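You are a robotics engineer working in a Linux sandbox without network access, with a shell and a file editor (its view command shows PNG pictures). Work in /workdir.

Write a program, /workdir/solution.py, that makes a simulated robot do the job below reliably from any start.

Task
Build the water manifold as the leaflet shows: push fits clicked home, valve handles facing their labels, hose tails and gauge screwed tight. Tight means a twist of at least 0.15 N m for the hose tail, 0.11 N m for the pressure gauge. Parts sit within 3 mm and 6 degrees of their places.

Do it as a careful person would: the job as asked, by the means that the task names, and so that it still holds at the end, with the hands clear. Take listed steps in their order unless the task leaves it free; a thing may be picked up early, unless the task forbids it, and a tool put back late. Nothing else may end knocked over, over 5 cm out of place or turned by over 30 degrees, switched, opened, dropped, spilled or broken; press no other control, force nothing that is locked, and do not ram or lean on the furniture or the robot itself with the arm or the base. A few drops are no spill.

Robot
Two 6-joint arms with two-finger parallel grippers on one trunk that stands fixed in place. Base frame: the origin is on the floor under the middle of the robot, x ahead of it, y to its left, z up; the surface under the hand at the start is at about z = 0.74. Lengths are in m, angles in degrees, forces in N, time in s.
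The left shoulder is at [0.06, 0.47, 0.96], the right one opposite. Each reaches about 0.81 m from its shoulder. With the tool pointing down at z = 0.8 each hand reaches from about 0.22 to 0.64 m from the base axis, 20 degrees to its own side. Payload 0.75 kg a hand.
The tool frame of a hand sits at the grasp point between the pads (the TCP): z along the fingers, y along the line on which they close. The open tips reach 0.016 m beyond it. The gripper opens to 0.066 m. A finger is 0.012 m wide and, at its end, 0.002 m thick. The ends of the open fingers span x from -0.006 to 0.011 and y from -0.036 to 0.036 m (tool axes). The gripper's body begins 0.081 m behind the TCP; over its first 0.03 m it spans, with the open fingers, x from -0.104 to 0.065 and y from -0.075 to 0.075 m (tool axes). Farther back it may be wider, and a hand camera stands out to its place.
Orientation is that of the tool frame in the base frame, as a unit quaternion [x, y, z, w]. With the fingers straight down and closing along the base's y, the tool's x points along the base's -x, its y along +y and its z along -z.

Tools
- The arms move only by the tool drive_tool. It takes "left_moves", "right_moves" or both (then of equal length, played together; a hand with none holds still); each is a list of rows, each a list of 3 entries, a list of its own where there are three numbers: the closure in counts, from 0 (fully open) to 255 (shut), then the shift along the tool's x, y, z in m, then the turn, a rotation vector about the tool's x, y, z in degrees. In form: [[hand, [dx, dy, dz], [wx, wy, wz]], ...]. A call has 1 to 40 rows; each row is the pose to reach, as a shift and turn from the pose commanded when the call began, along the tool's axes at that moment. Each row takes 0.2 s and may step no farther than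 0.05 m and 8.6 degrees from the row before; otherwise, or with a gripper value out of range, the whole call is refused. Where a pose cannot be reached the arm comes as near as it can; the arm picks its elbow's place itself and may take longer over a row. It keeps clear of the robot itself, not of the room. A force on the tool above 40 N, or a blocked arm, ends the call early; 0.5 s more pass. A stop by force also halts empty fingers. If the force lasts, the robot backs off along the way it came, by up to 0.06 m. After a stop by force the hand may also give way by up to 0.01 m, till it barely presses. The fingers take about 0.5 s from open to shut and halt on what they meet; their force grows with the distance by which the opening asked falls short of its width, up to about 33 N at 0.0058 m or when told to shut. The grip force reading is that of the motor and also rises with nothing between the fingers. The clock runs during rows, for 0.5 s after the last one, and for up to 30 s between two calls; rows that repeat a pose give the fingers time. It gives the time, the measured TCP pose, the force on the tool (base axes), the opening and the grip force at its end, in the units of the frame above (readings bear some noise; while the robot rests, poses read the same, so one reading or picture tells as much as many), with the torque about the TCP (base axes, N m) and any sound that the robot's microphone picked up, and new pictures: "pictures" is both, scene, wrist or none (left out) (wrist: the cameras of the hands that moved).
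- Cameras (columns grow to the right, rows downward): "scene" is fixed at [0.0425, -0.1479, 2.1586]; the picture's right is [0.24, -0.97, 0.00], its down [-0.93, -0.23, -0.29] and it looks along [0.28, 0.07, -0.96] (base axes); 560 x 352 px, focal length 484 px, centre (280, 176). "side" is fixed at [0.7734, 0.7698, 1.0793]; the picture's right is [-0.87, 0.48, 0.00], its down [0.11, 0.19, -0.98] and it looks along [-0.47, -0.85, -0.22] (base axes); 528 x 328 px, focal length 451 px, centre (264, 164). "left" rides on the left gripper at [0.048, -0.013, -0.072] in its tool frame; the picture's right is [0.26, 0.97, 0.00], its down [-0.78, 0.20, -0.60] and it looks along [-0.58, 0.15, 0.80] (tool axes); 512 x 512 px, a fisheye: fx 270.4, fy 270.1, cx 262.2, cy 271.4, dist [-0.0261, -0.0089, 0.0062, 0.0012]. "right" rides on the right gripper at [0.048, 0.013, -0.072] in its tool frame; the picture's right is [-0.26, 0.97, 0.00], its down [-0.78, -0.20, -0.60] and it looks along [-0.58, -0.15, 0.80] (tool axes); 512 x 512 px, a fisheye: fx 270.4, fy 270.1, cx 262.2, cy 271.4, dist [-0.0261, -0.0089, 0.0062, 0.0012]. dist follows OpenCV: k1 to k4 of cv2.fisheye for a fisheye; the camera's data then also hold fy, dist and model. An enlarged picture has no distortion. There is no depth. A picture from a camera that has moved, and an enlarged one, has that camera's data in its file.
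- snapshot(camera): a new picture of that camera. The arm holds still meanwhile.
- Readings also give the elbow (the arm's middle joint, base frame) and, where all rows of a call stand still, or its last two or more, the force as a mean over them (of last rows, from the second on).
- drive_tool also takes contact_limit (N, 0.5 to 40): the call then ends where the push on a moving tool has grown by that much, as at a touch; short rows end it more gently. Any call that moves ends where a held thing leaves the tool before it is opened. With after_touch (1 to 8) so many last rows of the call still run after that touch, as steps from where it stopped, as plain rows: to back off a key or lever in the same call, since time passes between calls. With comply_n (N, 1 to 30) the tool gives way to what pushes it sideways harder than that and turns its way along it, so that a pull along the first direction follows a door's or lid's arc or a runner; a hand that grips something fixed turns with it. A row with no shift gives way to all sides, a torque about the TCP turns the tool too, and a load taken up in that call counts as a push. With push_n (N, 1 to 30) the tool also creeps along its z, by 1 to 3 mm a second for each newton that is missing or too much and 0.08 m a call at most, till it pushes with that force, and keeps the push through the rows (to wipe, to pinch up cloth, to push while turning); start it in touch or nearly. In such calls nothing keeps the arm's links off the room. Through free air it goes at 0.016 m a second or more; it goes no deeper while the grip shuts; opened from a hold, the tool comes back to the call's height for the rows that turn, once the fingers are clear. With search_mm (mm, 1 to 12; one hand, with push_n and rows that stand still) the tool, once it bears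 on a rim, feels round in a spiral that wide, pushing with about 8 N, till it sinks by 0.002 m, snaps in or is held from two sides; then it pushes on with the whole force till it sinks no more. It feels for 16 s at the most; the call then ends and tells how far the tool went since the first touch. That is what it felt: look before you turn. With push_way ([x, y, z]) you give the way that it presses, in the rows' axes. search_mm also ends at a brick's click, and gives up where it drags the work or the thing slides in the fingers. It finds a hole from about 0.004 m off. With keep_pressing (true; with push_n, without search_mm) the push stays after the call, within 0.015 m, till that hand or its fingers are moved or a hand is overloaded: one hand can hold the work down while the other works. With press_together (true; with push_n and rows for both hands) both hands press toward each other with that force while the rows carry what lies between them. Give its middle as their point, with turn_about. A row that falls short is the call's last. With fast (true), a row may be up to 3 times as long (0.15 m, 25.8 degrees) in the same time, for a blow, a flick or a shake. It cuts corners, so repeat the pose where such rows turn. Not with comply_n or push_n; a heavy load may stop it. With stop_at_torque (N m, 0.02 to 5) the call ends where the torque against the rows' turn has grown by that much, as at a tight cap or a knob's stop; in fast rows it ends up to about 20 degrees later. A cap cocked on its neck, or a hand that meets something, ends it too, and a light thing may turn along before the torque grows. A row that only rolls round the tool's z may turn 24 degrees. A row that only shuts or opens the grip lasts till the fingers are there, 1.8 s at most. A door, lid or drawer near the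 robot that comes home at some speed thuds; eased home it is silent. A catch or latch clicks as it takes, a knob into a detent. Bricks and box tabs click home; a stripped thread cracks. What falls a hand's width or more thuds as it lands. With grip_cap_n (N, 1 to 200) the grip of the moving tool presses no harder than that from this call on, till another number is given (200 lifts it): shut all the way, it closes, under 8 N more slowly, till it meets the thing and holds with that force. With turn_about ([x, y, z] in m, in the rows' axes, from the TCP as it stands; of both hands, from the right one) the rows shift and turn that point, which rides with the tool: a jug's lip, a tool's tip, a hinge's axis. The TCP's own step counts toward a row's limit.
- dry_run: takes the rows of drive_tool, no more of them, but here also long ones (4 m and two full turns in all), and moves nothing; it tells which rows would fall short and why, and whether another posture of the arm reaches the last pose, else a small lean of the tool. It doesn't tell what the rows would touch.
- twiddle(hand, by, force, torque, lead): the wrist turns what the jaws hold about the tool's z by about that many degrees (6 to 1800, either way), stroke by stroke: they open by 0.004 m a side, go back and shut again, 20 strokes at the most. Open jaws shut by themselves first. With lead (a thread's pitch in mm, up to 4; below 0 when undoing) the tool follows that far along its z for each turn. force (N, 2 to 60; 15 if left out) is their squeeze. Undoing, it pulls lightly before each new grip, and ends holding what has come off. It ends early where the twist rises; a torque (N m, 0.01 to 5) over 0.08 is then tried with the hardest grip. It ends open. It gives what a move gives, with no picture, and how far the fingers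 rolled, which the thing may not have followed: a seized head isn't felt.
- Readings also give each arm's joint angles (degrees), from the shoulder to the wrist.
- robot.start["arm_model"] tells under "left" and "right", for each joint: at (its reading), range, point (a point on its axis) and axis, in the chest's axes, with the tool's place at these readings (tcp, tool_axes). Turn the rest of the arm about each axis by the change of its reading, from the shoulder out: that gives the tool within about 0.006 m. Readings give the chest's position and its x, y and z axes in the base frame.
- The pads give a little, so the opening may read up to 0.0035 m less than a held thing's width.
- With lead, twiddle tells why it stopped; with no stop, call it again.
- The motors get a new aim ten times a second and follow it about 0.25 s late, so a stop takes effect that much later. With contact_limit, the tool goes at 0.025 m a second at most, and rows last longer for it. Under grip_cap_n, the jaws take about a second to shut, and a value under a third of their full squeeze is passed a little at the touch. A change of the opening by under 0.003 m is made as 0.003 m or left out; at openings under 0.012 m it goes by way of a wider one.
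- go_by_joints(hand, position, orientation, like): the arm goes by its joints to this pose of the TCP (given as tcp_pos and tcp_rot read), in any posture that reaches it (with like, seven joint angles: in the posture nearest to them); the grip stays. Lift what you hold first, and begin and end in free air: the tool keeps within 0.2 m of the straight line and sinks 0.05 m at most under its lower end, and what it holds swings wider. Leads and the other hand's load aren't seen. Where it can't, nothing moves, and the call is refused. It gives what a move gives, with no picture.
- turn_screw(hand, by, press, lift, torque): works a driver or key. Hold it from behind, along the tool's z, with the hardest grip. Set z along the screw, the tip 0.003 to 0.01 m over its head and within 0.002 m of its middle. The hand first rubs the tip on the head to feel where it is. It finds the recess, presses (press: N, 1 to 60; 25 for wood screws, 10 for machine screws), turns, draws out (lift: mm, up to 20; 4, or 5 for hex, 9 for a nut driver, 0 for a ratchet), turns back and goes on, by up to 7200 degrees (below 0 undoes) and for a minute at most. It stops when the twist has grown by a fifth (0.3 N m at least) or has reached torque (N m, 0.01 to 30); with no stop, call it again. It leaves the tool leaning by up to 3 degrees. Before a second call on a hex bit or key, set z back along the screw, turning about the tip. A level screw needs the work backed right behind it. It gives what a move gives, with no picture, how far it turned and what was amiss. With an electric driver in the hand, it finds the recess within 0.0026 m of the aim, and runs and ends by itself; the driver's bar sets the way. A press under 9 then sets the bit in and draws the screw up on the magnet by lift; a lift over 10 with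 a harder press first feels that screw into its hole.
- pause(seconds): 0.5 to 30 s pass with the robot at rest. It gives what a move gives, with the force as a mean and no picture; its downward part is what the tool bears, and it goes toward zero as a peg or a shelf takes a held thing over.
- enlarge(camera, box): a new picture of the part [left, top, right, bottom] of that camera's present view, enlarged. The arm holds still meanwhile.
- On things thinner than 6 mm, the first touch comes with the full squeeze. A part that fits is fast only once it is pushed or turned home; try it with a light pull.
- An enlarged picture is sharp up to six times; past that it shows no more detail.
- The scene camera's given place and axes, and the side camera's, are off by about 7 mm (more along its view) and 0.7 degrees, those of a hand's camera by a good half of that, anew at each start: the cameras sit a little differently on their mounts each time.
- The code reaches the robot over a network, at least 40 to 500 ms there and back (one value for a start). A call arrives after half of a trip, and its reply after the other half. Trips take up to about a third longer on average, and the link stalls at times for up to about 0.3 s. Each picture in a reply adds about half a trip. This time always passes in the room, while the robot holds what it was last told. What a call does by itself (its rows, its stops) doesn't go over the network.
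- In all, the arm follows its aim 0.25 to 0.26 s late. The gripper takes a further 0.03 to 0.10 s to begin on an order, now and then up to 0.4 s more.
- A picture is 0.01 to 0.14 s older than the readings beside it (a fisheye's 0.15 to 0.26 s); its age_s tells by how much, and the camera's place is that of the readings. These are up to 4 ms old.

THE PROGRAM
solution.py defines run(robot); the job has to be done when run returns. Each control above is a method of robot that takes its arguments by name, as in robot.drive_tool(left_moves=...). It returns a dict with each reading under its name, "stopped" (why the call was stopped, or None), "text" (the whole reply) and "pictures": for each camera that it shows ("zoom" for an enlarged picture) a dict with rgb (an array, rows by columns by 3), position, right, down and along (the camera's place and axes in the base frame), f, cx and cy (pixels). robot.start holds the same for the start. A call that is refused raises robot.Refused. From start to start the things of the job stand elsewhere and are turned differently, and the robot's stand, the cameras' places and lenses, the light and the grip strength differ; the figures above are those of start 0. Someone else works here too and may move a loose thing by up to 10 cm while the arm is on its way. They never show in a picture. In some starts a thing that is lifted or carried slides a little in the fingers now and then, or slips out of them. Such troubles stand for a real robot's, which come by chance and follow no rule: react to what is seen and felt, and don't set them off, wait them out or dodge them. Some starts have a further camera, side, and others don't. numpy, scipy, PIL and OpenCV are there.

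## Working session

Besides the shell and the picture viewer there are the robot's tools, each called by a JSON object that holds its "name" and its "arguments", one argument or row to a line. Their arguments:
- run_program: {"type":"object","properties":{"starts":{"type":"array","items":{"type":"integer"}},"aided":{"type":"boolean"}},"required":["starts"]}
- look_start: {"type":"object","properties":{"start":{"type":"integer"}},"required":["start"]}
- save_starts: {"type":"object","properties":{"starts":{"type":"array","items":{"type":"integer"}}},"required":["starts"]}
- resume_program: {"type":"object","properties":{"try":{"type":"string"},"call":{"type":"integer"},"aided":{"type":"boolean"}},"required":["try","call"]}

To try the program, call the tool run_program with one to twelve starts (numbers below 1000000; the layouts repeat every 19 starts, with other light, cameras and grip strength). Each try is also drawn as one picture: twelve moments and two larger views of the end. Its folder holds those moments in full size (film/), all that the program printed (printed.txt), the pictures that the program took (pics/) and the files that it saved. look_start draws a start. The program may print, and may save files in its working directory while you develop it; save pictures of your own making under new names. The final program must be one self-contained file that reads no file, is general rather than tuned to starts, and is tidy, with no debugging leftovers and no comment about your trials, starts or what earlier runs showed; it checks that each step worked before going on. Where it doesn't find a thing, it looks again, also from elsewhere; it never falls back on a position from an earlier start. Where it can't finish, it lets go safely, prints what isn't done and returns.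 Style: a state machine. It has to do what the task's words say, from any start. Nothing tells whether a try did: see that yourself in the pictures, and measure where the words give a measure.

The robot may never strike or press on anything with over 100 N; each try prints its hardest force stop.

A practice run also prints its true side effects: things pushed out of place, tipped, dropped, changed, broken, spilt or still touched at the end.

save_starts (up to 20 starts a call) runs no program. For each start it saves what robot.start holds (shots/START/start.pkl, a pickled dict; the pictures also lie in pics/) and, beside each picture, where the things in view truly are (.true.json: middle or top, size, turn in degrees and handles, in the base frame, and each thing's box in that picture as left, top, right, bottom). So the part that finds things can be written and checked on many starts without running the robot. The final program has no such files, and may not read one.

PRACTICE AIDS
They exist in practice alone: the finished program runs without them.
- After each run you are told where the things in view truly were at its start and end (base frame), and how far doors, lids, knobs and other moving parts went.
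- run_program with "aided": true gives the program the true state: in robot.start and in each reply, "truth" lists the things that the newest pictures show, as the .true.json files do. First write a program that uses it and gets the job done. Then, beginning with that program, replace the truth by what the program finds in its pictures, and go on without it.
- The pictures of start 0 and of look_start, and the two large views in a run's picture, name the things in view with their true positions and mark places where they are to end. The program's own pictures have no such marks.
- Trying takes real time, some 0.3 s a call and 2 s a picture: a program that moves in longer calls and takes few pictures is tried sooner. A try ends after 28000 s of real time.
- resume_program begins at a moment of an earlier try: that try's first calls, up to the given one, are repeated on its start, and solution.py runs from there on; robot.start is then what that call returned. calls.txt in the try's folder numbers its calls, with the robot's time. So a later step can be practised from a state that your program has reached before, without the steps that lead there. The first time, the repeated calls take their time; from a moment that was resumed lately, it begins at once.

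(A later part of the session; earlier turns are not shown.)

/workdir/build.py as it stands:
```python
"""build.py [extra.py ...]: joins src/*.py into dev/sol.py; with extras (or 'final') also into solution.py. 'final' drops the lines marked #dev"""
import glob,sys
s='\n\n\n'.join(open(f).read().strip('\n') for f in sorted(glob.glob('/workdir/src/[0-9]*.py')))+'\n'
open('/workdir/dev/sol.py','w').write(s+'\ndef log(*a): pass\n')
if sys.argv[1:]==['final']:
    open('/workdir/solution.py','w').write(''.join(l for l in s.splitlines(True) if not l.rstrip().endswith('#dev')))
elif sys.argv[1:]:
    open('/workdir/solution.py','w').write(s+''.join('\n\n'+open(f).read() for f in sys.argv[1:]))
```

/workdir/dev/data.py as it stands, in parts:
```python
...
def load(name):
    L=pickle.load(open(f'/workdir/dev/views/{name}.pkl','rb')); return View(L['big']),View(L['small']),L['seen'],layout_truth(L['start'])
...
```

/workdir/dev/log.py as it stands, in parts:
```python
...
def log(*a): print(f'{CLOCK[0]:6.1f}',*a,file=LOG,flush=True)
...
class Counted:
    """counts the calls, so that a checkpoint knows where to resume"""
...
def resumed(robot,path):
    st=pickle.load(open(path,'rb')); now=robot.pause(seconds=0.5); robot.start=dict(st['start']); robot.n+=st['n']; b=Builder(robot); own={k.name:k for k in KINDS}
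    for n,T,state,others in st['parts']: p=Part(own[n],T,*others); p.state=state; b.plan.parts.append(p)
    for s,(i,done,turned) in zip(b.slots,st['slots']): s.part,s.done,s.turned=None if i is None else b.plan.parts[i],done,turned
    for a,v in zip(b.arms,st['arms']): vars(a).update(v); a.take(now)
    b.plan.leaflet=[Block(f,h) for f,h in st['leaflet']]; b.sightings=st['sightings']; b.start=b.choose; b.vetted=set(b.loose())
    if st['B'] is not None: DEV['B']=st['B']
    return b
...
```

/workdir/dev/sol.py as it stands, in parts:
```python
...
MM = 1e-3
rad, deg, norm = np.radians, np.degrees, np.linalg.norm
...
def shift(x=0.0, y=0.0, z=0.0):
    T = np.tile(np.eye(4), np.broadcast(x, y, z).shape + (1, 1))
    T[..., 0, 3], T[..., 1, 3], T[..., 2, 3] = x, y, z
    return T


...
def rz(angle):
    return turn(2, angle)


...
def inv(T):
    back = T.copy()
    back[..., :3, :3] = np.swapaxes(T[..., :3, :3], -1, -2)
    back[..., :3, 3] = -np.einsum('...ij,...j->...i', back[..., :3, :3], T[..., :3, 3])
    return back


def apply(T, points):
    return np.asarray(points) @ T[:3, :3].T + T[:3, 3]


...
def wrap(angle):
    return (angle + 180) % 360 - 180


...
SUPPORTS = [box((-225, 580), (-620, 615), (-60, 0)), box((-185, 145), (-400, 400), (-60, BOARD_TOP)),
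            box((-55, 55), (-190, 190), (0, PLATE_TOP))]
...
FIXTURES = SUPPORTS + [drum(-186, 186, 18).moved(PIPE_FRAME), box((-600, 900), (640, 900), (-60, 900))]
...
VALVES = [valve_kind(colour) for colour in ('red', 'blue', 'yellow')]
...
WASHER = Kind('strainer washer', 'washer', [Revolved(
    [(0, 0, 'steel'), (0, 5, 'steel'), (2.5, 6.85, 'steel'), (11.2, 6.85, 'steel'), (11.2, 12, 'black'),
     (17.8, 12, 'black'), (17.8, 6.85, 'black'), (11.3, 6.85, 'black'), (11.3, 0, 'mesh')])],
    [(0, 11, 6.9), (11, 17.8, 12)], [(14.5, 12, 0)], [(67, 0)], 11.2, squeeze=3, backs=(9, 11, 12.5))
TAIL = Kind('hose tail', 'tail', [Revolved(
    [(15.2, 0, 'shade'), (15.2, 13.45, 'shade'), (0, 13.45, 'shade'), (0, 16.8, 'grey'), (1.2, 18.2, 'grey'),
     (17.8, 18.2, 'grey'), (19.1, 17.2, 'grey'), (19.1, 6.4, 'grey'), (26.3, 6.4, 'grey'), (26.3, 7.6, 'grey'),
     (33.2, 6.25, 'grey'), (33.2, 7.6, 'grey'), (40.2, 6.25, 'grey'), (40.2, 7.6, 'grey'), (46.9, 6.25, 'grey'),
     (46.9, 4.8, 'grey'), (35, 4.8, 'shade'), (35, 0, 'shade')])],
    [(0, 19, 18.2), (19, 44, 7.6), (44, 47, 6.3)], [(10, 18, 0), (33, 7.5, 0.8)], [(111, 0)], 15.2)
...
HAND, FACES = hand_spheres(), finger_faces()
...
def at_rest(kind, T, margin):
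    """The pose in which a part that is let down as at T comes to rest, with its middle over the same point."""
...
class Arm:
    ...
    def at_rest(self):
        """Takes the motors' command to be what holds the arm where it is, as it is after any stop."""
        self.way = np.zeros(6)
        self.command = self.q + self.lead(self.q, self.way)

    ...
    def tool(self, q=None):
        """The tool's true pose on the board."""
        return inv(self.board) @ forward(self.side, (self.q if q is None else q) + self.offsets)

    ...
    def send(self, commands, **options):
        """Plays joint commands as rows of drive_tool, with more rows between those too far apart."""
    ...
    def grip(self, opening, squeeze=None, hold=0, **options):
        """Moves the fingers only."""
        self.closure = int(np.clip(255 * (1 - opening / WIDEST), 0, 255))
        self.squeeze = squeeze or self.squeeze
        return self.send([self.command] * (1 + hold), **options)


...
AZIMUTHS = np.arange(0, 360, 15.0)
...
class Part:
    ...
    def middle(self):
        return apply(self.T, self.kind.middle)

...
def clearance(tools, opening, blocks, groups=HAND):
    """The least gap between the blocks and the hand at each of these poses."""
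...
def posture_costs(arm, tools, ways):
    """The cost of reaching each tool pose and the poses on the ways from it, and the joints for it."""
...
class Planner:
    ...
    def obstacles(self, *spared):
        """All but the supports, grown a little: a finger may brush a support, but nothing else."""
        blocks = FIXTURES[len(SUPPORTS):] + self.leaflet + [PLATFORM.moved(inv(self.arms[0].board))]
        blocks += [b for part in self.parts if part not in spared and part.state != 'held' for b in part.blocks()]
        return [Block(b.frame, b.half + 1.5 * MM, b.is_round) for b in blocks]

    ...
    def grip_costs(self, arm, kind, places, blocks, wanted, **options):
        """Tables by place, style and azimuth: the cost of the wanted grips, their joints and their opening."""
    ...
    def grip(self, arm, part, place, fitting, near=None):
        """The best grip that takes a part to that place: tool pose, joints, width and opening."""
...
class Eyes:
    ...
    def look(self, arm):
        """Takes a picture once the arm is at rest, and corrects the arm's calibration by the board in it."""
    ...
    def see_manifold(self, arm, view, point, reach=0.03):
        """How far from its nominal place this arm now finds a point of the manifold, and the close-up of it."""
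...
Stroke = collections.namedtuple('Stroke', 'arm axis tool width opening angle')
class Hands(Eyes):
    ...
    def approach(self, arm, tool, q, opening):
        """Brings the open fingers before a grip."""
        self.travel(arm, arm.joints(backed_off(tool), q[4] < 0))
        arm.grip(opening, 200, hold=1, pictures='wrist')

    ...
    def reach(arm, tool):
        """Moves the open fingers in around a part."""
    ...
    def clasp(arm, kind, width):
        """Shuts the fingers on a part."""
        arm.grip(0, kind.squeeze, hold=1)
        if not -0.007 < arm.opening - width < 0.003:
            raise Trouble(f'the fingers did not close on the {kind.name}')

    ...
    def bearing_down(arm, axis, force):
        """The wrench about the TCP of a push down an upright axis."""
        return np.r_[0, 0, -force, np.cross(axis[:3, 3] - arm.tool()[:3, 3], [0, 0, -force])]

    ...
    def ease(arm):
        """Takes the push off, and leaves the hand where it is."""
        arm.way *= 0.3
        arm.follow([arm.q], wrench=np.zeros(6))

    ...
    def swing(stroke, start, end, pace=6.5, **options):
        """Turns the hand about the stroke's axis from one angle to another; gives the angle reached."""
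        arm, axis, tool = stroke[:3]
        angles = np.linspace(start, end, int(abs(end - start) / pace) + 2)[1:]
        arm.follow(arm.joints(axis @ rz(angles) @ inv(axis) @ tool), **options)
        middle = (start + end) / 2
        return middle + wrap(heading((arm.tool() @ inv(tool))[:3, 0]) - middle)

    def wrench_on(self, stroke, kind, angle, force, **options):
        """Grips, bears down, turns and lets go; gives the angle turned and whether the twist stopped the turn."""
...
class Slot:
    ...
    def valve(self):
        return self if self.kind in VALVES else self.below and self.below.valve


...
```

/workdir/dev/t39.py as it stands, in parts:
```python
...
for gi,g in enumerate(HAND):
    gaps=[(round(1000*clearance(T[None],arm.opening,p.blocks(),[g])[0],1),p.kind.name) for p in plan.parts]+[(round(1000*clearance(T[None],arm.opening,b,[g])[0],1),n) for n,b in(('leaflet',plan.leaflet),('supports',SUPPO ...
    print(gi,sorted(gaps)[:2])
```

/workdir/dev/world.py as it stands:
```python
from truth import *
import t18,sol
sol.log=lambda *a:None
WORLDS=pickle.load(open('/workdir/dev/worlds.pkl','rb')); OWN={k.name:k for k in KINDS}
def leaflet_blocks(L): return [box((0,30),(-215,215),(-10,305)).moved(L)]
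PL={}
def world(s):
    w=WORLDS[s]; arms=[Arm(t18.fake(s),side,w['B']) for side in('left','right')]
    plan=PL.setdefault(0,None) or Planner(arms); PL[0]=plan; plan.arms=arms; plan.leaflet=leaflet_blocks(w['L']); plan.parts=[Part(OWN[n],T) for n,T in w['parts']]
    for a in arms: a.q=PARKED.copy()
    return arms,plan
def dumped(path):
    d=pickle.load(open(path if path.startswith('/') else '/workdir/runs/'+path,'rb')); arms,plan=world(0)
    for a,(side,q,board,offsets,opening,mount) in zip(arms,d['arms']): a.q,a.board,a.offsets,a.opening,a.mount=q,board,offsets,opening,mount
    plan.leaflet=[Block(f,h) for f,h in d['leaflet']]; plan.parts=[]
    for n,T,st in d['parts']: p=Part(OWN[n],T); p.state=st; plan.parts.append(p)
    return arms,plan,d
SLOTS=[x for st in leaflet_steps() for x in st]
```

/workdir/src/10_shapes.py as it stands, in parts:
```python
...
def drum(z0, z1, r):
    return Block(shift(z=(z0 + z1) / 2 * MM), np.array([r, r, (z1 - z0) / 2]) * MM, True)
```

```bash
cd /workdir && cat > dev/x8.py <<'EOF'
def setup(robot,run='024_start0',ck=11,t_now=634.2,t_a=621.2,t_b=626.7,side='right',valve=2):
    robot=Counted(robot); b=resumed(robot,f'/workdir/runs/{run}/ck{ck}.pkl'); arm=[a for a in b.arms if a.side==side][0]
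    C=pickle.load(open(f'/workdir/runs/{run}/calls.pkl','rb')); at=lambda t:min(range(len(C)),key=lambda k:abs(C[k][0]-t))
    arm.command=C[at(t_now)+1][2]
    other=[a for a in b.arms if a is not arm][0]; other.at_rest()
    D=arm.tool(C[at(t_b)][3])@inv(arm.tool(C[at(t_a)][3])); xy=np.linalg.solve(np.eye(2)-D[:2,:2],D[:2,3])
    slot=[s for s in b.slots if s.kind is TAIL and s.valve.kind is VALVES[valve]][0]
    log('axis',xy*1000,slot.goal[:3,3]*1000,'lag',(arm.command-arm.q).round(2),arm.opening)
    return b,arm,slot,Stroke(arm,shift(*xy,slot.goal[2,3]),arm.tool(),0.036,arm.opening,-150)
def tr(arm):
    out={}
    for x in arm.reply.get('truth') or []:
        c=apply(inv(DEV['B']),x['centre'])
        if norm(c[:2]-DEV['xy'])<0.02 and 'manifold' not in x['name']: out[x['name'].split()[-1]]=x
    if 'tail' in out and 'valve' in out:
        v,t=out['valve']['yaw']+90,out['tail']['yaw']+90; d=v-t
        DEV['rel']+=(d-DEV.get('prev',d)+180)%360-180; DEV['prev']=d
        return f"rel {DEV['rel']:.0f} valve {wrap(v):.0f} t{out['valve']['tilt']}"
    return 'unseen'
def steps(b,stroke,angles,force):
    H,arm=b.hands,stroke.arm; H.clasp(arm,TAIL,stroke.width); a=0
    for share in (0.5,1) if force>10 else ():
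        stroke=stroke._replace(tool=shift(z=-0.5*MM)@stroke.tool); H.swing(stroke,0,0,hold=1,wrench=H.bearing_down(arm,stroke.axis,share*force))
    for e in angles:
        got=H.swing(stroke,a,e,pace=1.5,wrench=H.bearing_down(arm,stroke.axis,force),pictures='wrist',hold=1); a=e
        log(f'F{force} to {e} got {got:.1f} lag {got-e:.1f} tz {arm.torque[2]:.2f} F {arm.force.round(0)}',tr(arm))
    H.ease(arm); arm.grip(stroke.opening,200,hold=1); H.swing(stroke,a,0,pictures='wrist'); log('released',tr(arm))
def run(robot):
    try:
        b,arm,slot,stroke=setup(robot); DEV['xy']=slot.goal[:2,3]; DEV['rel']=1071
        arm.send([arm.command],pictures='wrist'); log(tr(arm))
        exec(open('/workdir/dev/EXP.py').read(),globals(),locals())
    except Exception: log(traceback.format_exc()); print(traceback.format_exc()[-900:])
EOF
cat > dev/EXP.py <<'EOF'
steps(b,stroke,[-15,-30,-40]+list(range(-44,-101,-3)),3)
steps(b,stroke,list(range(-3,-31,-3)),28)
EOF
python build.py dev/log.py dev/x8.py
```

```text
(no output)
```

{"name": "resume_program", "arguments": {
  "try": "024_start0",
  "call": 409,
  "aided": true
}}

```text
start 0: the program ran to its end; ended at 702 s after 44 calls; force stops 0; side effects: none; picture: runs/025_start0/film.png
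truly, at the start (base frame, m): strainer washer middle [0.349, -0.437, 0.761], turned 147.0 degrees; strainer washer middle [0.567, -0.247, 0.761], turned 163.0 degrees; strainer washer middle [0.363, -0.345, 0.761], turned -136.0 degrees; short riser pipe middle [0.345, 0.218, 0.765], turned -24.0 degrees; red valve middle [0.58, 0.034, 0.768], turned -67.0 degrees; hose tail middle [0.413, 0.263, 0.767], turned 23.0 degrees; medium riser pipe middle [0.291, 0.173, 0.764], turned -38.0 degrees; blue valve middle [0.395, 0.35, 0.768], turned -115.0 degrees; hose tail middle [0.326, 0.021, 0.767], turned -51.0 degrees; long riser pipe middle [0.591, 0.174, 0.764], turned -74.0 degrees; yellow valve middle [0.358, 0.105, 0.768], turned -17.0 degrees; hose tail middle [0.31, -0.339, 0.767], turned 97.0 degrees; gauge adaptor middle [0.37, -0.223, 0.769], turned 29.0 degrees; pressure gauge middle [0.642, -0.31, 0.758], turned 144.0 degrees; manifold pipe middle [0.465, -0.04, 0.786], turned -90.0 degrees; manifold work board middle [0.445, -0.04, 0.752], turned -90.0 degrees
truly, at the end (base frame, m): strainer washer middle [0.477, -0.084, 0.936], turned -1.0 degrees; strainer washer middle [0.477, 0.087, 0.901], turned 122.0 degrees; strainer washer middle [0.478, 0.002, 0.918], turned 91.0 degrees; short riser pipe middle [0.477, 0.087, 0.829], turned 54.0 degrees; red valve middle [0.469, 0.087, 0.871], turned -87.0 degrees; hose tail middle [0.413, 0.263, 0.767], turned 23.0 degrees; medium riser pipe middle [0.477, 0.002, 0.838], turned -161.0 degrees; blue valve middle [0.469, 0.002, 0.887], turned -89.0 degrees; hose tail middle [0.476, -0.083, 0.952], turned 47.0 degrees; long riser pipe middle [0.477, -0.083, 0.847], turned 180.0 degrees; yellow valve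 middle [0.473, -0.076, 0.905], turned -154.0 degrees; hose tail middle [0.31, -0.339, 0.767], turned 97.0 degrees; gauge adaptor middle [0.477, -0.168, 0.824], turned -128.0 degrees; pressure gauge middle [0.642, -0.31, 0.758], turned 144.0 degrees; manifold pipe middle [0.465, -0.041, 0.786], turned -90.0 degrees; manifold work board middle [0.445, -0.04, 0.752], turned -90.0 degrees
```

```bash
cd /workdir; cat runs/025_start0/log.txt | cut -c1-150
```

```text
 635.4 axis [ 11.65  -43.393] [ 12.  -42.5 188.4] lag [ 0.04 -0.38 -0.79  0.33  0.13  0.1 ] 0.052
 637.3 rel 1071 valve -1 t1
 641.5 F3 to -15 got -14.7 lag 0.3 tz 0.07 F [6. 5. 1.] rel 1086 valve -1 t1
 644.6 F3 to -30 got -29.6 lag 0.4 tz 0.09 F [5. 3. 2.] rel 1101 valve -1 t1
 646.8 F3 to -40 got -39.9 lag 0.1 tz 0.08 F [6. 4. 2.] rel 1111 valve -1 t1
 648.3 F3 to -44 got -43.9 lag 0.1 tz 0.11 F [5. 4. 2.] rel 1115 valve -1 t1
 649.7 F3 to -47 got -46.7 lag 0.3 tz 0.08 F [4. 4. 2.] rel 1118 valve -1 t1
 651.3 F3 to -50 got -50.2 lag -0.2 tz -0.03 F [3. 2. 2.] rel 1121 valve -1 t1
 652.7 F3 to -53 got -52.6 lag 0.4 tz 0.04 F [5. 4. 1.] rel 1124 valve -1 t1
 654.2 F3 to -56 got -55.4 lag 0.6 tz 0.09 F [5. 4. 2.] rel 1126 valve -1 t1
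 655.6 F3 to -59 got -58.0 lag 1.0 tz 0.18 F [3. 3. 1.] rel 1128 valve -2 t1
 657.1 F3 to -62 got -60.9 lag 1.1 tz 0.16 F [5. 3. 2.] rel 1130 valve -3 t1
 658.5 F3 to -65 got -63.8 lag 1.2 tz 0.16 F [4. 3. 3.] rel 1130 valve -6 t1
 660.1 F3 to -68 got -67.2 lag 0.8 tz 0.13 F [ 4.  3. -1.] rel 1129 valve -10 t1
 661.5 F3 to -71 got -70.1 lag 0.9 tz 0.15 F [5. 3. 0.] rel 1131 valve -11 t1
 663.0 F3 to -74 got -72.9 lag 1.1 tz 0.19 F [ 1.  2. -0.] rel 1131 valve -14 t1
 664.4 F3 to -77 got -76.2 lag 0.8 tz 0.14 F [-2. -2. -2.] rel 1131 valve -17 t1
 665.9 F3 to -80 got -79.3 lag 0.7 tz 0.12 F [-3. -1.  1.] rel 1132 valve -19 t1
 667.3 F3 to -83 got -82.3 lag 0.7 tz 0.13 F [-3. -3.  1.] rel 1132 valve -22 t1
 668.8 F3 to -86 got -85.2 lag 0.8 tz 0.18 F [-4. -4.  2.] rel 1134 valve -23 t1
 670.2 F3 to -89 got -88.4 lag 0.6 tz 0.15 F [-3. -2.  0.] rel 1133 valve -27 t1
 671.7 F3 to -92 got -91.3 lag 0.7 tz 0.20 F [-3. -2.  0.] rel 1134 valve -29 t1
 673.1 F3 to -95 got -94.4 lag 0.6 tz 0.20 F [-2. -2.  1.] rel 1134 valve -32 t1
 674.5 F3 to -98 got -97.4 lag 0.6 tz 0.19 F [-3. -4.  0.] rel 1134 valve -35 t1
 680.4 released rel 1134 valve -35 t1
 685.6 F28 to -3 got -2.0 lag 1.0 tz 0.32 F [ 3.  2. 16.] rel 1134 valve -37 t0
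 687.0 F28 to -6 got -4.8 lag 1.2 tz 0.31 F [ 3.  3. 15.] rel 1134 valve -40 t0
 688.5 F28 to -9 got -7.8 lag 1.2 tz 0.22 F [ 4.  3. 15.] rel 1134 valve -43 t0
 689.9 F28 to -12 got -10.5 lag 1.5 tz 0.29 F [ 4.  3. 15.] rel 1134 valve -46 t0
 691.3 F28 to -15 got -13.6 lag 1.4 tz 0.23 F [ 3.  2. 15.] rel 1134 valve -49 t0
 692.8 F28 to -18 got -16.8 lag 1.2 tz 0.26 F [ 4.  3. 15.] rel 1134 valve -52 t0
 694.2 F28 to -21 got -19.8 lag 1.2 tz 0.28 F [ 3.  3. 15.] rel 1134 valve -55 t0
 695.7 F28 to -24 got -22.8 lag 1.2 tz 0.24 F [ 4.  3. 13.] rel 1134 valve -58 t1
 697.2 F28 to -27 got -25.8 lag 1.2 tz 0.27 F [ 5.  5. 14.] rel 1134 valve -61 t1
 698.7 F28 to -30 got -28.7 lag 1.3 tz 0.23 F [ 4.  4. 15.] rel 1134 valve -64 t1
 702.1 released rel 1134 valve -64 t1
```

```bash
cd /workdir && sed -n 1,159p src/10_shapes.py | grep -n -A14 "class Block\|^def drum\|^def box"; cat > dev/EXP.py <<'EOF'
H,plan=b.hands,b.plan; left=b.arms[0]; valve=slot.valve.part
H.park=lambda *a:None
blocks=[]
for a in (0,-30,-60,-90):
    T=stroke.axis@rz(a)@inv(stroke.axis)@stroke.tool
    for g in HAND:
        c=g[:,:3].mean(0); pts=g if len(g)<8 else g[::3]
        for x,y,z,r,j in pts:
            blocks.append(drum(-r*1000,r*1000,r*1000).moved(shift(*apply(T,[x,y+j*stroke.opening/2,z]))))
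log(len(blocks),'blocks')
plan.leaflet=plan.leaflet+blocks
grips=plan.grips[valve.kind]; valve.T=slot.valve.goal
cost,joints,opening=(t[0] for t in plan.grip_costs(left,valve.kind,[valve.T],plan.obstacles(valve,slot.part,slot.below.part),grips.usable&(grips.lean[:,None]<100),ways=(backed_off,)))
total=cost+grips.cost; key=np.unravel_index(total.argmin(),total.shape); log('hold',total[key],grips.lean[key[0]],grips.width[key[0]],AZIMUTHS[key[1]],joints[key])
tool=valve.T@grips.poses[key]; op=float(opening[key])
H.approach(left,tool,joints[key].astype(float),op)
moved=H.see_manifold(left,H.look(left),valve.middle)[0]
H.reach(left,moved@tool); H.clasp(left,valve.kind,grips.width[key[0]]); log('held',left.opening)
steps(b,stroke,[-15,-30,-45]+list(range(-50,-91,-2)),3)
EOF
```

```text
128:class Block:
129-    """A box, or a cylinder along its z, that the hands keep clear of."""
130-
131-    def __init__(self, frame, half, is_round=False):
132-        self.frame, self.back, self.half, self.is_round = frame, inv(frame), np.array(half), is_round
133-
134-    def moved(self, T):
135-        return Block(T @ self.frame, self.half, self.is_round)
136-
137-    def distance(self, points):
138-        x, y, z = self.back[:3, :3] @ points.T + self.back[:3, 3:]
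139-        z = np.abs(z) - self.half[2]
140-        if self.is_round:
141-            x = np.sqrt(x * x + y * y) - self.half[0]
142-            y = np.minimum(x, 0)
--
151:def box(x, y, z):
152-    ranges = np.array([x, y, z]) * MM
153-    return Block(shift(*ranges.mean(1)), np.abs(np.diff(ranges)[:, 0]) / 2)
154-
155-
156:def drum(z0, z1, r):
157-    return Block(shift(z=(z0 + z1) / 2 * MM), np.array([r, r, (z1 - z0) / 2]) * MM, True)
158-
159-
```

{"name": "resume_program", "arguments": {
  "try": "024_start0",
  "call": 409,
  "aided": true
}}

```text
start 0: the program ran to its end; ended at 691 s after 38 calls; force stops 0; side effects: manifold valve2 is still touched; picture: runs/026_start0/film.png
truly, at the start (base frame, m): strainer washer middle [0.349, -0.437, 0.761], turned 147.0 degrees; strainer washer middle [0.567, -0.247, 0.761], turned 163.0 degrees; strainer washer middle [0.363, -0.345, 0.761], turned -136.0 degrees; short riser pipe middle [0.345, 0.218, 0.765], turned -24.0 degrees; red valve middle [0.58, 0.034, 0.768], turned -67.0 degrees; hose tail middle [0.413, 0.263, 0.767], turned 23.0 degrees; medium riser pipe middle [0.291, 0.173, 0.764], turned -38.0 degrees; blue valve middle [0.395, 0.35, 0.768], turned -115.0 degrees; hose tail middle [0.326, 0.021, 0.767], turned -51.0 degrees; long riser pipe middle [0.591, 0.174, 0.764], turned -74.0 degrees; yellow valve middle [0.358, 0.105, 0.768], turned -17.0 degrees; hose tail middle [0.31, -0.339, 0.767], turned 97.0 degrees; gauge adaptor middle [0.37, -0.223, 0.769], turned 29.0 degrees; pressure gauge middle [0.642, -0.31, 0.758], turned 144.0 degrees; manifold pipe middle [0.465, -0.04, 0.786], turned -90.0 degrees; manifold work board middle [0.445, -0.04, 0.752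], turned -90.0 degrees
truly, at the end (base frame, m): strainer washer middle [0.478, 0.086, 0.901], turned 122.0 degrees; strainer washer middle [0.479, 0.001, 0.918], turned 91.0 degrees; short riser pipe middle [0.478, 0.087, 0.829], turned 54.0 degrees; red valve middle [0.47, 0.086, 0.871], turned -87.0 degrees; hose tail middle [0.413, 0.263, 0.767], turned 23.0 degrees; medium riser pipe middle [0.478, 0.002, 0.838], turned -161.0 degrees; blue valve middle [0.47, 0.001, 0.887], turned -89.0 degrees; hose tail middle [0.477, -0.084, 0.952], turned 113.0 degrees; long riser pipe middle [0.478, -0.083, 0.847], turned 180.0 degrees; yellow valve middle [0.469, -0.083, 0.905], turned -93.0 degrees; hose tail middle [0.31, -0.339, 0.767], turned 97.0 degrees; gauge adaptor middle [0.478, -0.168, 0.824], turned -128.0 degrees; pressure gauge middle [0.642, -0.31, 0.758], turned 144.0 degrees; manifold pipe middle [0.466, -0.041, 0.786], turned -90.0 degrees; manifold work board middle [0.445, -0.04, 0.752], turned -90.0 degrees; water manifold leaflet middle [0.763, 0.04, 0.873], turned -93.0 degrees
```

```bash
cd /workdir; cat runs/026_start0/log.txt | cut -c1-150
```

```text
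 635.4 axis [ 11.65  -43.393] [ 12.  -42.5 188.4] lag [ 0.04 -0.38 -0.79  0.33  0.13  0.1 ] 0.052
 637.1 rel 1071 valve -1 t1
 637.1 172 blocks
 637.1 hold 1.227861112735549 85.0 0.039 345.0 [  66.654   58.034   61.508 -108.84    53.844  -58.506]
 643.7     look left refine 0.76 513 [ 1.   1.  -0.2] [0.8 0.1 0. ]
 643.7     shift 0.68 927 [ 0.3 -0.   0.5]
 647.2    reach miss [ 0.6 -0.1 -1.4] lean 85.0 [  67.   58.   62. -108.   54.  -59.]
 648.4 held 0.0368
 653.1 F3 to -15 got -15.1 lag -0.1 tz 0.11 F [6. 4. 3.] rel 1087 valve 0 t1
 656.1 F3 to -30 got -30.3 lag -0.3 tz 0.08 F [6. 3. 3.] rel 1102 valve 0 t1
 659.2 F3 to -45 got -45.4 lag -0.4 tz 0.01 F [6. 6. 1.] rel 1118 valve 0 t1
 660.8 F3 to -50 got -50.1 lag -0.1 tz 0.09 F [ 7.  5. -0.] rel 1122 valve 0 t1
 662.1 F3 to -52 got -52.7 lag -0.7 tz 0.05 F [6. 5. 1.] rel 1125 valve 0 t1
 663.4 F3 to -54 got -54.2 lag -0.2 tz 0.02 F [ 6.  5. -0.] rel 1127 valve 0 t1
 664.6 F3 to -56 got -56.2 lag -0.2 tz 0.17 F [6. 4. 1.] rel 1129 valve 0 t1
 665.9 F3 to -58 got -56.7 lag 1.3 tz 0.47 F [6. 5. 1.] rel 1128 valve -1 t0
 667.1 F3 to -60 got -58.2 lag 1.8 tz 0.53 F [7. 6. 1.] rel 1128 valve -1 t0
 668.4 F3 to -62 got -59.9 lag 2.1 tz 0.48 F [4. 3. 2.] rel 1128 valve -1 t0
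 669.6 F3 to -64 got -62.5 lag 1.5 tz 0.40 F [6. 3. 2.] rel 1128 valve -1 t0
 670.9 F3 to -66 got -64.5 lag 1.5 tz 0.37 F [4. 4. 2.] rel 1128 valve -1 t0
 672.1 F3 to -68 got -66.5 lag 1.5 tz 0.35 F [6. 5. 2.] rel 1128 valve -1 t0
 673.4 F3 to -70 got -68.9 lag 1.1 tz 0.27 F [5. 3. 0.] rel 1128 valve -1 t0
 674.6 F3 to -72 got -71.4 lag 0.6 tz 0.16 F [ 2.  2. -3.] rel 1128 valve -1 t0
 675.9 F3 to -74 got -73.3 lag 0.7 tz 0.20 F [ 5.  4. -1.] rel 1128 valve -1 t0
 677.1 F3 to -76 got -74.7 lag 1.3 tz 0.35 F [3. 3. 1.] rel 1128 valve -1 t0
 678.4 F3 to -78 got -76.3 lag 1.7 tz 0.37 F [ 2.  1. -4.] rel 1128 valve -1 t0
 679.6 F3 to -80 got -77.7 lag 2.3 tz 0.52 F [ 0. -1. -3.] rel 1128 valve -1 t0
 680.9 F3 to -82 got -79.3 lag 2.7 tz 0.65 F [-2. -4.  0.] rel 1129 valve -1 t0
 682.1 F3 to -84 got -80.9 lag 3.1 tz 0.74 F [-2. -4.  0.] rel 1128 valve -2 t1
 683.4 F3 to -86 got -82.6 lag 3.4 tz 0.76 F [-2. -4.  2.] rel 1129 valve -2 t1
 684.6 F3 to -88 got -84.3 lag 3.7 tz 0.76 F [-4. -4.  1.] rel 1129 valve -3 t1
 685.9 F3 to -90 got -87.6 lag 2.4 tz 0.58 F [-2. -3.  0.] rel 1129 valve -3 t1
 691.3 released rel 1129 valve -3 t1
```

```bash
cd /workdir && python - <<'EOF'
s=open('dev/EXP.py').read()
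s=s[:s.index("H.reach(left")]+'''H.reach(left,moved@tool)
hold=lambda H=H,left=left,valve=valve,w=grips.width[key[0]]: H.clasp(left,valve.kind,w)
free=lambda left=left,op=op: left.grip(op,200,hold=1)
def one(angle,force,H=H,stroke=stroke,arm=arm,**o):
    t,s=H.wrench_on(stroke,TAIL,angle,force,**o); H.swing(stroke,t,0,pictures='wrist'); log('   ->',o,tr(arm))
def undo(H=H,stroke=stroke,arm=arm):
    H.clasp(arm,TAIL,stroke.width); a=0; out=[]
    for e in (0.5,1,1.5,2,2.5,3,3.5,4,5,6,8,10,12,15):
        got=H.swing(stroke,a,e,pace=1.5,wrench=np.zeros(6)); a=e; out.append(f'{e-got:.1f}/{arm.torque[2]:.2f}')
    arm.grip(stroke.opening,200,hold=1); H.swing(stroke,a,0,pictures='wrist'); log('UNDO',' '.join(out),tr(arm))
one(-45,3); hold(); undo(); free()
one(-45,3,pace=1.2,stop_at_torque=0.09); hold(); undo(); free()
one(-25,30,pace=1.0,stop_at_torque=0.18); one(-8,30,pace=0.5,stop_at_torque=0.18); hold(); undo()
one(-25,3,pace=1.0,stop_at_torque=0.4); undo(); free()
one(-25,30,pace=1.0,stop_at_torque=0.18)
for th in (0.2,0.22,0.24): one(-6,30,pace=0.5,stop_at_torque=th)
for th in (0.22,0.25,0.28): one(-6,38,pace=0.5,stop_at_torque=th)
for th in (0.12,0.14,0.16): one(-6,3,pace=0.5,stop_at_torque=th)
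'''
open('dev/EXP.py','w').write(s)
EOF
```

```text
(no output)
```

{"name": "resume_program", "arguments": {
  "try": "024_start0",
  "call": 409,
  "aided": true
}}

```text
start 0: the program ran to its end; ended at 859 s after 169 calls; force stops 0; side effects: none; picture: runs/027_start0/film.png
truly, at the start (base frame, m): strainer washer middle [0.349, -0.437, 0.761], turned 147.0 degrees; strainer washer middle [0.567, -0.247, 0.761], turned 163.0 degrees; strainer washer middle [0.363, -0.345, 0.761], turned -136.0 degrees; short riser pipe middle [0.345, 0.218, 0.765], turned -24.0 degrees; red valve middle [0.58, 0.034, 0.768], turned -67.0 degrees; hose tail middle [0.413, 0.263, 0.767], turned 23.0 degrees; medium riser pipe middle [0.291, 0.173, 0.764], turned -38.0 degrees; blue valve middle [0.395, 0.35, 0.768], turned -115.0 degrees; hose tail middle [0.326, 0.021, 0.767], turned -51.0 degrees; long riser pipe middle [0.591, 0.174, 0.764], turned -74.0 degrees; yellow valve middle [0.358, 0.105, 0.768], turned -17.0 degrees; hose tail middle [0.31, -0.339, 0.767], turned 97.0 degrees; gauge adaptor middle [0.37, -0.223, 0.769], turned 29.0 degrees; pressure gauge middle [0.642, -0.31, 0.758], turned 144.0 degrees; manifold pipe middle [0.465, -0.04, 0.786], turned -90.0 degrees; manifold work board middle [0.445, -0.04, 0.752], turned -90.0 degrees
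truly, at the end (base frame, m): strainer washer middle [0.478, 0.086, 0.901], turned 122.0 degrees; strainer washer middle [0.479, 0.002, 0.918], turned 91.0 degrees; short riser pipe middle [0.478, 0.087, 0.829], turned 54.0 degrees; red valve middle [0.47, 0.087, 0.871], turned -87.0 degrees; hose tail middle [0.413, 0.263, 0.767], turned 23.0 degrees; medium riser pipe middle [0.478, 0.002, 0.838], turned -161.0 degrees; blue valve middle [0.47, 0.002, 0.887], turned -89.0 degrees; hose tail middle [0.478, -0.083, 0.952], turned 91.0 degrees; long riser pipe middle [0.478, -0.083, 0.847], turned 180.0 degrees; yellow valve middle [0.47, -0.08, 0.905], turned -115.0 degrees; hose tail middle [0.31, -0.339, 0.767], turned 97.0 degrees; gauge adaptor middle [0.478, -0.168, 0.824], turned -128.0 degrees; pressure gauge middle [0.642, -0.31, 0.758], turned 144.0 degrees; manifold pipe middle [0.466, -0.041, 0.786], turned -90.0 degrees; manifold work board middle [0.445, -0.04, 0.752], turned -90.0 degrees; water manifold leaflet middle [0.763, 0.04, 0.873], turned -93.0 degrees
```

```bash
cd /workdir; cat runs/027_start0/log.txt | cut -c1-220
```

```text
 635.4 axis [ 11.65  -43.393] [ 12.  -42.5 188.4] lag [ 0.04 -0.38 -0.79  0.33  0.13  0.1 ] 0.052
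 637.2 rel 1071 valve -1 t1
 637.2 172 blocks
 637.2 hold 1.227861112735549 85.0 0.039 345.0 [  66.654   58.034   61.508 -108.84    53.844  -58.506]
 643.8     look left refine 0.76 523 [ 1.1  1.1 -0.2] [0.7 0.  0. ]
 643.8     shift 0.65 924 [ 0.3 -0.1  0.4]
 647.2    reach miss [ 0.3  0.2 -0.2] lean 85.0 [  67.   58.   61. -108.   54.  -59.]
 651.1   turned -44.8 of -45.0 F3 False tz -0.06 -0.01 Fz 0 1 [-0.9 -0.2 -0.9] [-0.1 -0.  -0. ] 0.0348
 655.1    -> {} rel 1116 valve -1 t1
 672.6 UNDO 0.2/-0.08 0.1/-0.16 0.0/-0.06 -0.0/-0.07 -0.2/-0.08 -0.1/-0.06 0.1/-0.07 -0.1/-0.11 -0.2/-0.07 -0.2/-0.05 0.2/-0.08 0.3/-0.11 -0.0/-0.11 0.2/-0.09 rel 1101 valve -1 t1
 682.5   turned -31.4 of -45.0 F3 True tz -0.08 -0.16 Fz -1 0 [-1.6  0.8  0.8] [ 0.2 -0.2  0. ] 0.0348
 685.3    -> {'pace': 1.2, 'stop_at_torque': 0.09} rel 1130 valve -3 t0
 702.8 UNDO -0.6/0.14 -0.3/-0.20 -0.1/-0.28 -0.1/-0.29 0.0/-0.32 0.1/-0.31 0.0/-0.25 0.0/-0.06 0.1/-0.26 -0.2/-0.17 -0.4/-0.10 -0.0/-0.14 -0.2/-0.08 -0.6/-0.12 rel 1121 valve -3 t0
 712.8   turned -8.3 of -25.0 F30 True tz -0.07 -0.18 Fz 18 -1 [-2.   0.1  0.2] [-0.2 -1.1 -0. ] 0.0348
 715.0    -> {'pace': 1.0, 'stop_at_torque': 0.18} rel 1129 valve -4 t0
 720.7   turned -0.4 of -8.0 F30 True tz -0.15 0.02 Fz 7 1 [-1.1 -0.1 -1.7] [-0.2 -0.7 -0. ] 0.0344
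 722.7    -> {'pace': 0.5, 'stop_at_torque': 0.18} rel 1129 valve -5 t0
 740.7 UNDO -0.1/-0.12 0.3/-0.10 -0.0/-0.06 0.2/-0.12 0.3/-0.16 0.2/-0.18 0.4/-0.31 0.3/-0.30 0.3/-0.13 0.3/-0.17 0.2/-0.13 0.4/-0.10 0.5/-0.16 -0.1/-0.12 rel 1115 valve -5 t0
 750.1   turned -22.4 of -25.0 F3 True tz 0.03 -0.12 Fz 0 1 [-1.4  0.2 -1.9] [ 0.3 -1.2  0. ] 0.034
 752.7    -> {'pace': 1.0, 'stop_at_torque': 0.4} rel 1128 valve -5 t1
 769.6 UNDO -0.7/-0.08 -0.4/-0.03 -0.6/-0.06 -0.5/-0.10 -0.7/-0.14 -0.3/-0.12 0.1/-0.10 -0.3/-0.09 -0.4/-0.21 0.1/-0.28 0.2/-0.22 0.3/-0.21 0.6/-0.10 0.6/-0.37 rel 1121 valve -5 t1
 777.0   turned -8.5 of -25.0 F30 True tz 0.03 -0.16 Fz 15 -1 [-1.2 -0.3 -0.8] [-0.5 -1.  -0. ] 0.0348
 779.2    -> {'pace': 1.0, 'stop_at_torque': 0.18} rel 1128 valve -6 t0
 786.8   turned -4.1 of -6.0 F30 False tz -0.06 0.30 Fz 15 15 [-1.  -0.3 -1.7] [-0.3 -0.8 -0. ] 0.0344
 789.6    -> {'pace': 0.5, 'stop_at_torque': 0.2} rel 1129 valve -10 t0
 798.4   turned -4.0 of -6.0 F30 False tz 0.07 0.22 Fz 15 13 [-2.   0.8 -2. ] [-0.5 -0.7 -0. ] 0.034
 801.1    -> {'pace': 0.5, 'stop_at_torque': 0.22} rel 1129 valve -15 t0
 810.0   turned -4.2 of -6.0 F30 False tz 0.03 0.32 Fz 16 16 [-0.4 -0.7 -0.4] [-0.2 -1.1 -0. ] 0.034
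 812.9    -> {'pace': 0.5, 'stop_at_torque': 0.24} rel 1129 valve -19 t0
 819.3   turned -4.1 of -6.0 F38 False tz 0.00 0.32 Fz 17 17 [-0.7 -1.1 -1.2] [-0.6 -1.3 -0. ] 0.034
 822.2    -> {'pace': 0.5, 'stop_at_torque': 0.22} rel 1129 valve -20 t0
 828.7   turned -4.4 of -6.0 F38 False tz 0.00 0.30 Fz 17 16 [-1.5  0.1 -0.5] [-0.3 -1.4 -0. ] 0.034
 831.5    -> {'pace': 0.5, 'stop_at_torque': 0.25} rel 1128 valve -21 t0
 837.9   turned -4.3 of -6.0 F38 False tz 0.01 0.25 Fz 17 18 [-1.4 -0.2 -0.7] [-0.7 -1.1 -0. ] 0.034
 840.7    -> {'pace': 0.5, 'stop_at_torque': 0.28} rel 1129 valve -21 t0
 843.0   turned 0.1 of -6.0 F3 True tz -0.01 -0.09 Fz 0 -4 [-0.3 -0.6  1.3] [ 0.1  0.1 -0. ] 0.0344
 845.1    -> {'pace': 0.5, 'stop_at_torque': 0.12} rel 1129 valve -21 t1
 848.3   turned -1.1 of -6.0 F3 True tz -0.03 0.05 Fz 0 0 [-0.3  0.3 -1.1] [-0.2  0.2  0. ] 0.0344
 850.1    -> {'pace': 0.5, 'stop_at_torque': 0.14} rel 1129 valve -21 t1
 856.6   turned -4.8 of -6.0 F3 False tz 0.07 0.19 Fz 2 3 [-1.1  0.5 -2.2] [-0.1 -0.4 -0. ] 0.0344
 859.4    -> {'pace': 0.5, 'stop_at_torque': 0.16} rel 1129 valve -25 t0
```

```bash
cd /workdir && cat dev/t40.py && cat dev/t36.py | head -60 && sed -n 1,45p src/10_shapes.py
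```

```text
from world import *
import sys
for s in range(int(sys.argv[1]),19,2):
    arms,plan=world(s); out=[]
    for p in plan.parts:
        slot=[x for x in SLOTS if x.kind is p.kind][-1]; i=SLOTS.index(slot)
        later=[b.moved(x.goal) for x in SLOTS[:i] for b in x.kind.blocks]
        gone=[o for o in plan.parts if SLOTS.index([x for x in SLOTS if x.kind is o.kind][-1])<i]
        now=plan.least_pick_cost(p,plan.obstacles(p)); then=plan.least_pick_cost(p,plan.obstacles(p,*gone)+later)
        if max(now,then)>3.5: out.append(f"{p.kind.name.replace('strainer ','').replace('pressure ','').replace('hose ','')} {(p.middle[:2]*1000).round().astype(int).tolist()} {now:.1f}>{then:.1f}")
    print(s,'; '.join(out),flush=True)
from world import *
import time
for s in (0,3,7):
    arms,plan=world(s); slots=[x for st in leaflet_steps() for x in st]
    for slot in slots[:7]:
        p=[p for p in plan.parts if p.kind is slot.kind and p.state=='loose'][0]
        for n in range(3):
            t=time.time(); leg=plan.route(p,slot.goal); arm=leg.arm; t1=time.time()-t
            tool,q,w,o=plan.grip(arm,p,leg.place,leg.place is slot.goal); arm.opening=o
            t=time.time(); a=plan.path(arm,arm.joints(backed_off(tool),q[4]<0)); t2=time.time()-t
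            ih=inv(tool)@p.T; p.state='held'; arm.q=arm.joints(lifted(tool),q[4]<0); arm.opening=w
            _,tool2,q2,o=plan.placing(arm,p,ih,w,leg.place,leg.place is slot.goal)
            t=time.time(); b=plan.path(arm,arm.joints(lifted(tool2),q2[4]<0),[part_spheres(p.kind,ih)]); t3=time.time()-t
            print(s,slot.name,round(leg.cost,1),len(a),len(b),arm.tool(b)[:,2,3].round(2),f'{t1:.1f} {t2:.2f} {t3:.2f}')
            arm.q=arm.joints(backed_off(tool2),q2[4]<0); p.T=leg.place; p.state='loose'
            if leg.place is slot.goal: p.state='fast'; break
# ------------------------------------------------------------------------------------ shapes
COLOURS = dict(     # red, green, blue, and how far the hue and the brightness vary
    unknown=(120, 120, 120, 0.01, 0.01), finger=(14, 14, 14, 0.01, 0.01),
    table=(175, 177, 157, 0.022, 0.05), board=(138, 106, 68, 0.04, 0.07), wood=(188, 148, 94, 0.05, 0.08),
    cleat=(140, 88, 52, 0.08, 0.1), hole=(70, 53, 34, 0.07, 0.12), pvc=(90, 46, 26, 0.17, 0.15),
    bore=(26, 16, 12, 0.15, 0.15), red=(165, 35, 32, 0.3, 0.15), blue=(46, 90, 155, 0.22, 0.16),
    yellow=(209, 175, 50, 0.2, 0.13), white=(230, 229, 224, 0.05, 0.07), grey=(140, 139, 131, 0.03, 0.1),
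    shade=(48, 48, 44, 0.06, 0.2), black=(22, 20, 17, 0.11, 0.16), brass=(130, 96, 32, 0.15, 0.15),
    steel=(155, 152, 140, 0.06, 0.14), paper=(186, 178, 160, 0.025, 0.06), mesh=(205, 205, 198, 0.05, 0.16))
MAT = {name: i for i, name in enumerate(COLOURS)}


class Revolved:
    """A solid of revolution about its own z. The profile runs from the bottom over the
    outside to the top: (z, r, material of the stretch that ends here), in mm."""

    def __init__(self, profile, frame=shift()):
        self.profile, self.frame, self.back = profile, frame, np.linalg.inv(frame)
        self.z, self.r = (np.array([p[k] for p in profile], float) * MM for k in (0, 1))
        self.mat = np.array([MAT[p[2]] for p in profile[1:]])
        self.centre = apply(frame, [0, 0, (self.z.min() + self.z.max()) / 2])
        self.size = np.hypot(np.ptp(self.z) / 2, self.r.max())
        dz, dr = np.diff(self.z), np.diff(self.r)
        self.flat = np.abs(dz) < 1e-7
        self.slope = dr / np.where(self.flat, 1, dz)
        self.normal = unit(np.stack([dz, -dr], 1))

    def moved(self, T):
        return Revolved(self.profile, T @ self.frame)

    def hit(self, eye, rays):
        o, d = apply(self.back, eye), rays @ self.back[:3, :3].T
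        k, z0, z1, r0, r1 = self.slope, self.z[:-1], self.z[1:], self.r[:-1], self.r[1:]
        dz = d[:, 2:] + 1e-12
        ro = r0 + k * (o[2] - z0)
        a = (d[:, :1] ** 2 + d[:, 1:2] ** 2) - (k * dz) ** 2 + 1e-14
        b = (d[:, :2] @ o[:2])[:, None] - ro * k * dz
        disc = b * b - a * (o[0] ** 2 + o[1] ** 2 - ro * ro)
        root = np.sqrt(np.maximum(disc, 0))
        best = np.full(a.shape, np.inf)
        for t in ((-b - root) / a, (-b + root) / a):
            z = o[2] + t * dz
            ok = (disc > 0) & (t > 0) & ((z - z0) * (z - z1) <= 0) & ~self.flat
            best = np.where(ok & (t < best), t, best)
        t = (z0 - o[2]) / dz
```

```bash
cd /workdir/dev && export OMP_NUM_THREADS=1; (timeout 280 python t40.py 0 > /tmp/a0 2>&1 & timeout 280 python t40.py 1 > /tmp/a1 2>&1; wait); cat /tmp/a0 /tmp/a1 | sort -n; cat > t41.py <<'EOF'
from world import *
arms,plan=world(13)
p=[p for p in plan.parts if p.kind is WASHER and p.middle[0]>0.14][0]
print(arms[0].board[:3,3], (p.middle*1000).round(), p.T[:3,2].round(2))
for o in plan.parts:
    if o is not p and norm(o.middle-p.middle)<0.15: print(o.kind.name,(o.middle*1000).round())
g=plan.grips[WASHER]
tools=(p.T@g.poses).reshape(-1,4,4); own=g.cost.ravel(); w=np.repeat(g.width,24)
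ok=np.isfinite(own)
for arm in arms:
    c,j=posture_costs(arm,tools,(backed_off,lifted)); k=ok&np.isfinite(c); print(arm.side,k.sum())
    if not k.any(): continue
    for name,bl in (('supports',SUPPORTS),('fixtures',FIXTURES[len(SUPPORTS):]),('leaflet',plan.leaflet),('parts',[b for o in plan.parts if o is not p for b in o.blocks()]),('all',SUPPORTS+plan.obstacles(p))):
        gap=clearance(tools[k],w[k]+0.008,bl); print('  ',name,(gap>-0.0018).sum(),np.sort(gap)[-5:].round(4))
    gap=clearance(tools[k],w[k]+0.008,SUPPORTS+plan.obstacles(p)); i=np.argsort(-gap)[:6]
    for T,gg,cc in zip(tools[k][i],gap[i],c[k][i]): print('   z',T[:3,2].round(2),'y',T[:3,1].round(2),round(gg*1000,1),round(cc,1))
EOF
timeout 100 python t41.py
```

```text
0 
1 tail [106, 92] 3.0>6.0
2 
3 
4 yellow valve [113, 119] 2.4>5.2
5 
6 
7 
8 
9 
10 
11 yellow valve [112, 61] 2.9>4.0
12 yellow valve [-209, 190] 4.2>4.2
13 washer [154, -166] inf>inf
14 tail [147, 79] 4.9>inf
15 tail [111, 104] 3.4>4.1
16 
17 yellow valve [-204, 201] 5.5>5.5
18 
[0.52 0.01 0.74] [ 154. -166.   11.] [ 0.98 -0.    0.22]
hose tail [  81. -207.   27.]
left 0
right 72
   supports 2 [-0. -0. -0. -0. -0.]
   fixtures 38 [0.03 0.03 0.03 0.03 0.03]
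   leaflet 72 [0.02 0.02 0.02 0.02 0.02]
   parts 9 [0.01 0.01 0.01 0.01 0.01]
   all 0 [-0. -0. -0. -0. -0.]
   z [ 0.87  0.32 -0.38] y [ 0.11 -0.87 -0.49] -4.0 0.4
   z [ 0.88  0.16 -0.44] y [-0.05  0.97  0.25] -4.0 0.4
   z [ 0.51  0.47 -0.72] y [ 0.11 -0.87 -0.49] -4.0 0.5
   z [ 0.73  0.21 -0.65] y [ 0.05 -0.97 -0.25] -4.2 0.8
   z [ 0.89 -0.   -0.46] y [-0. -1.  0.] -4.3 0.0
   z [ 0.87  0.32 -0.38] y [-0.11  0.87  0.49] -4.4 0.4
```

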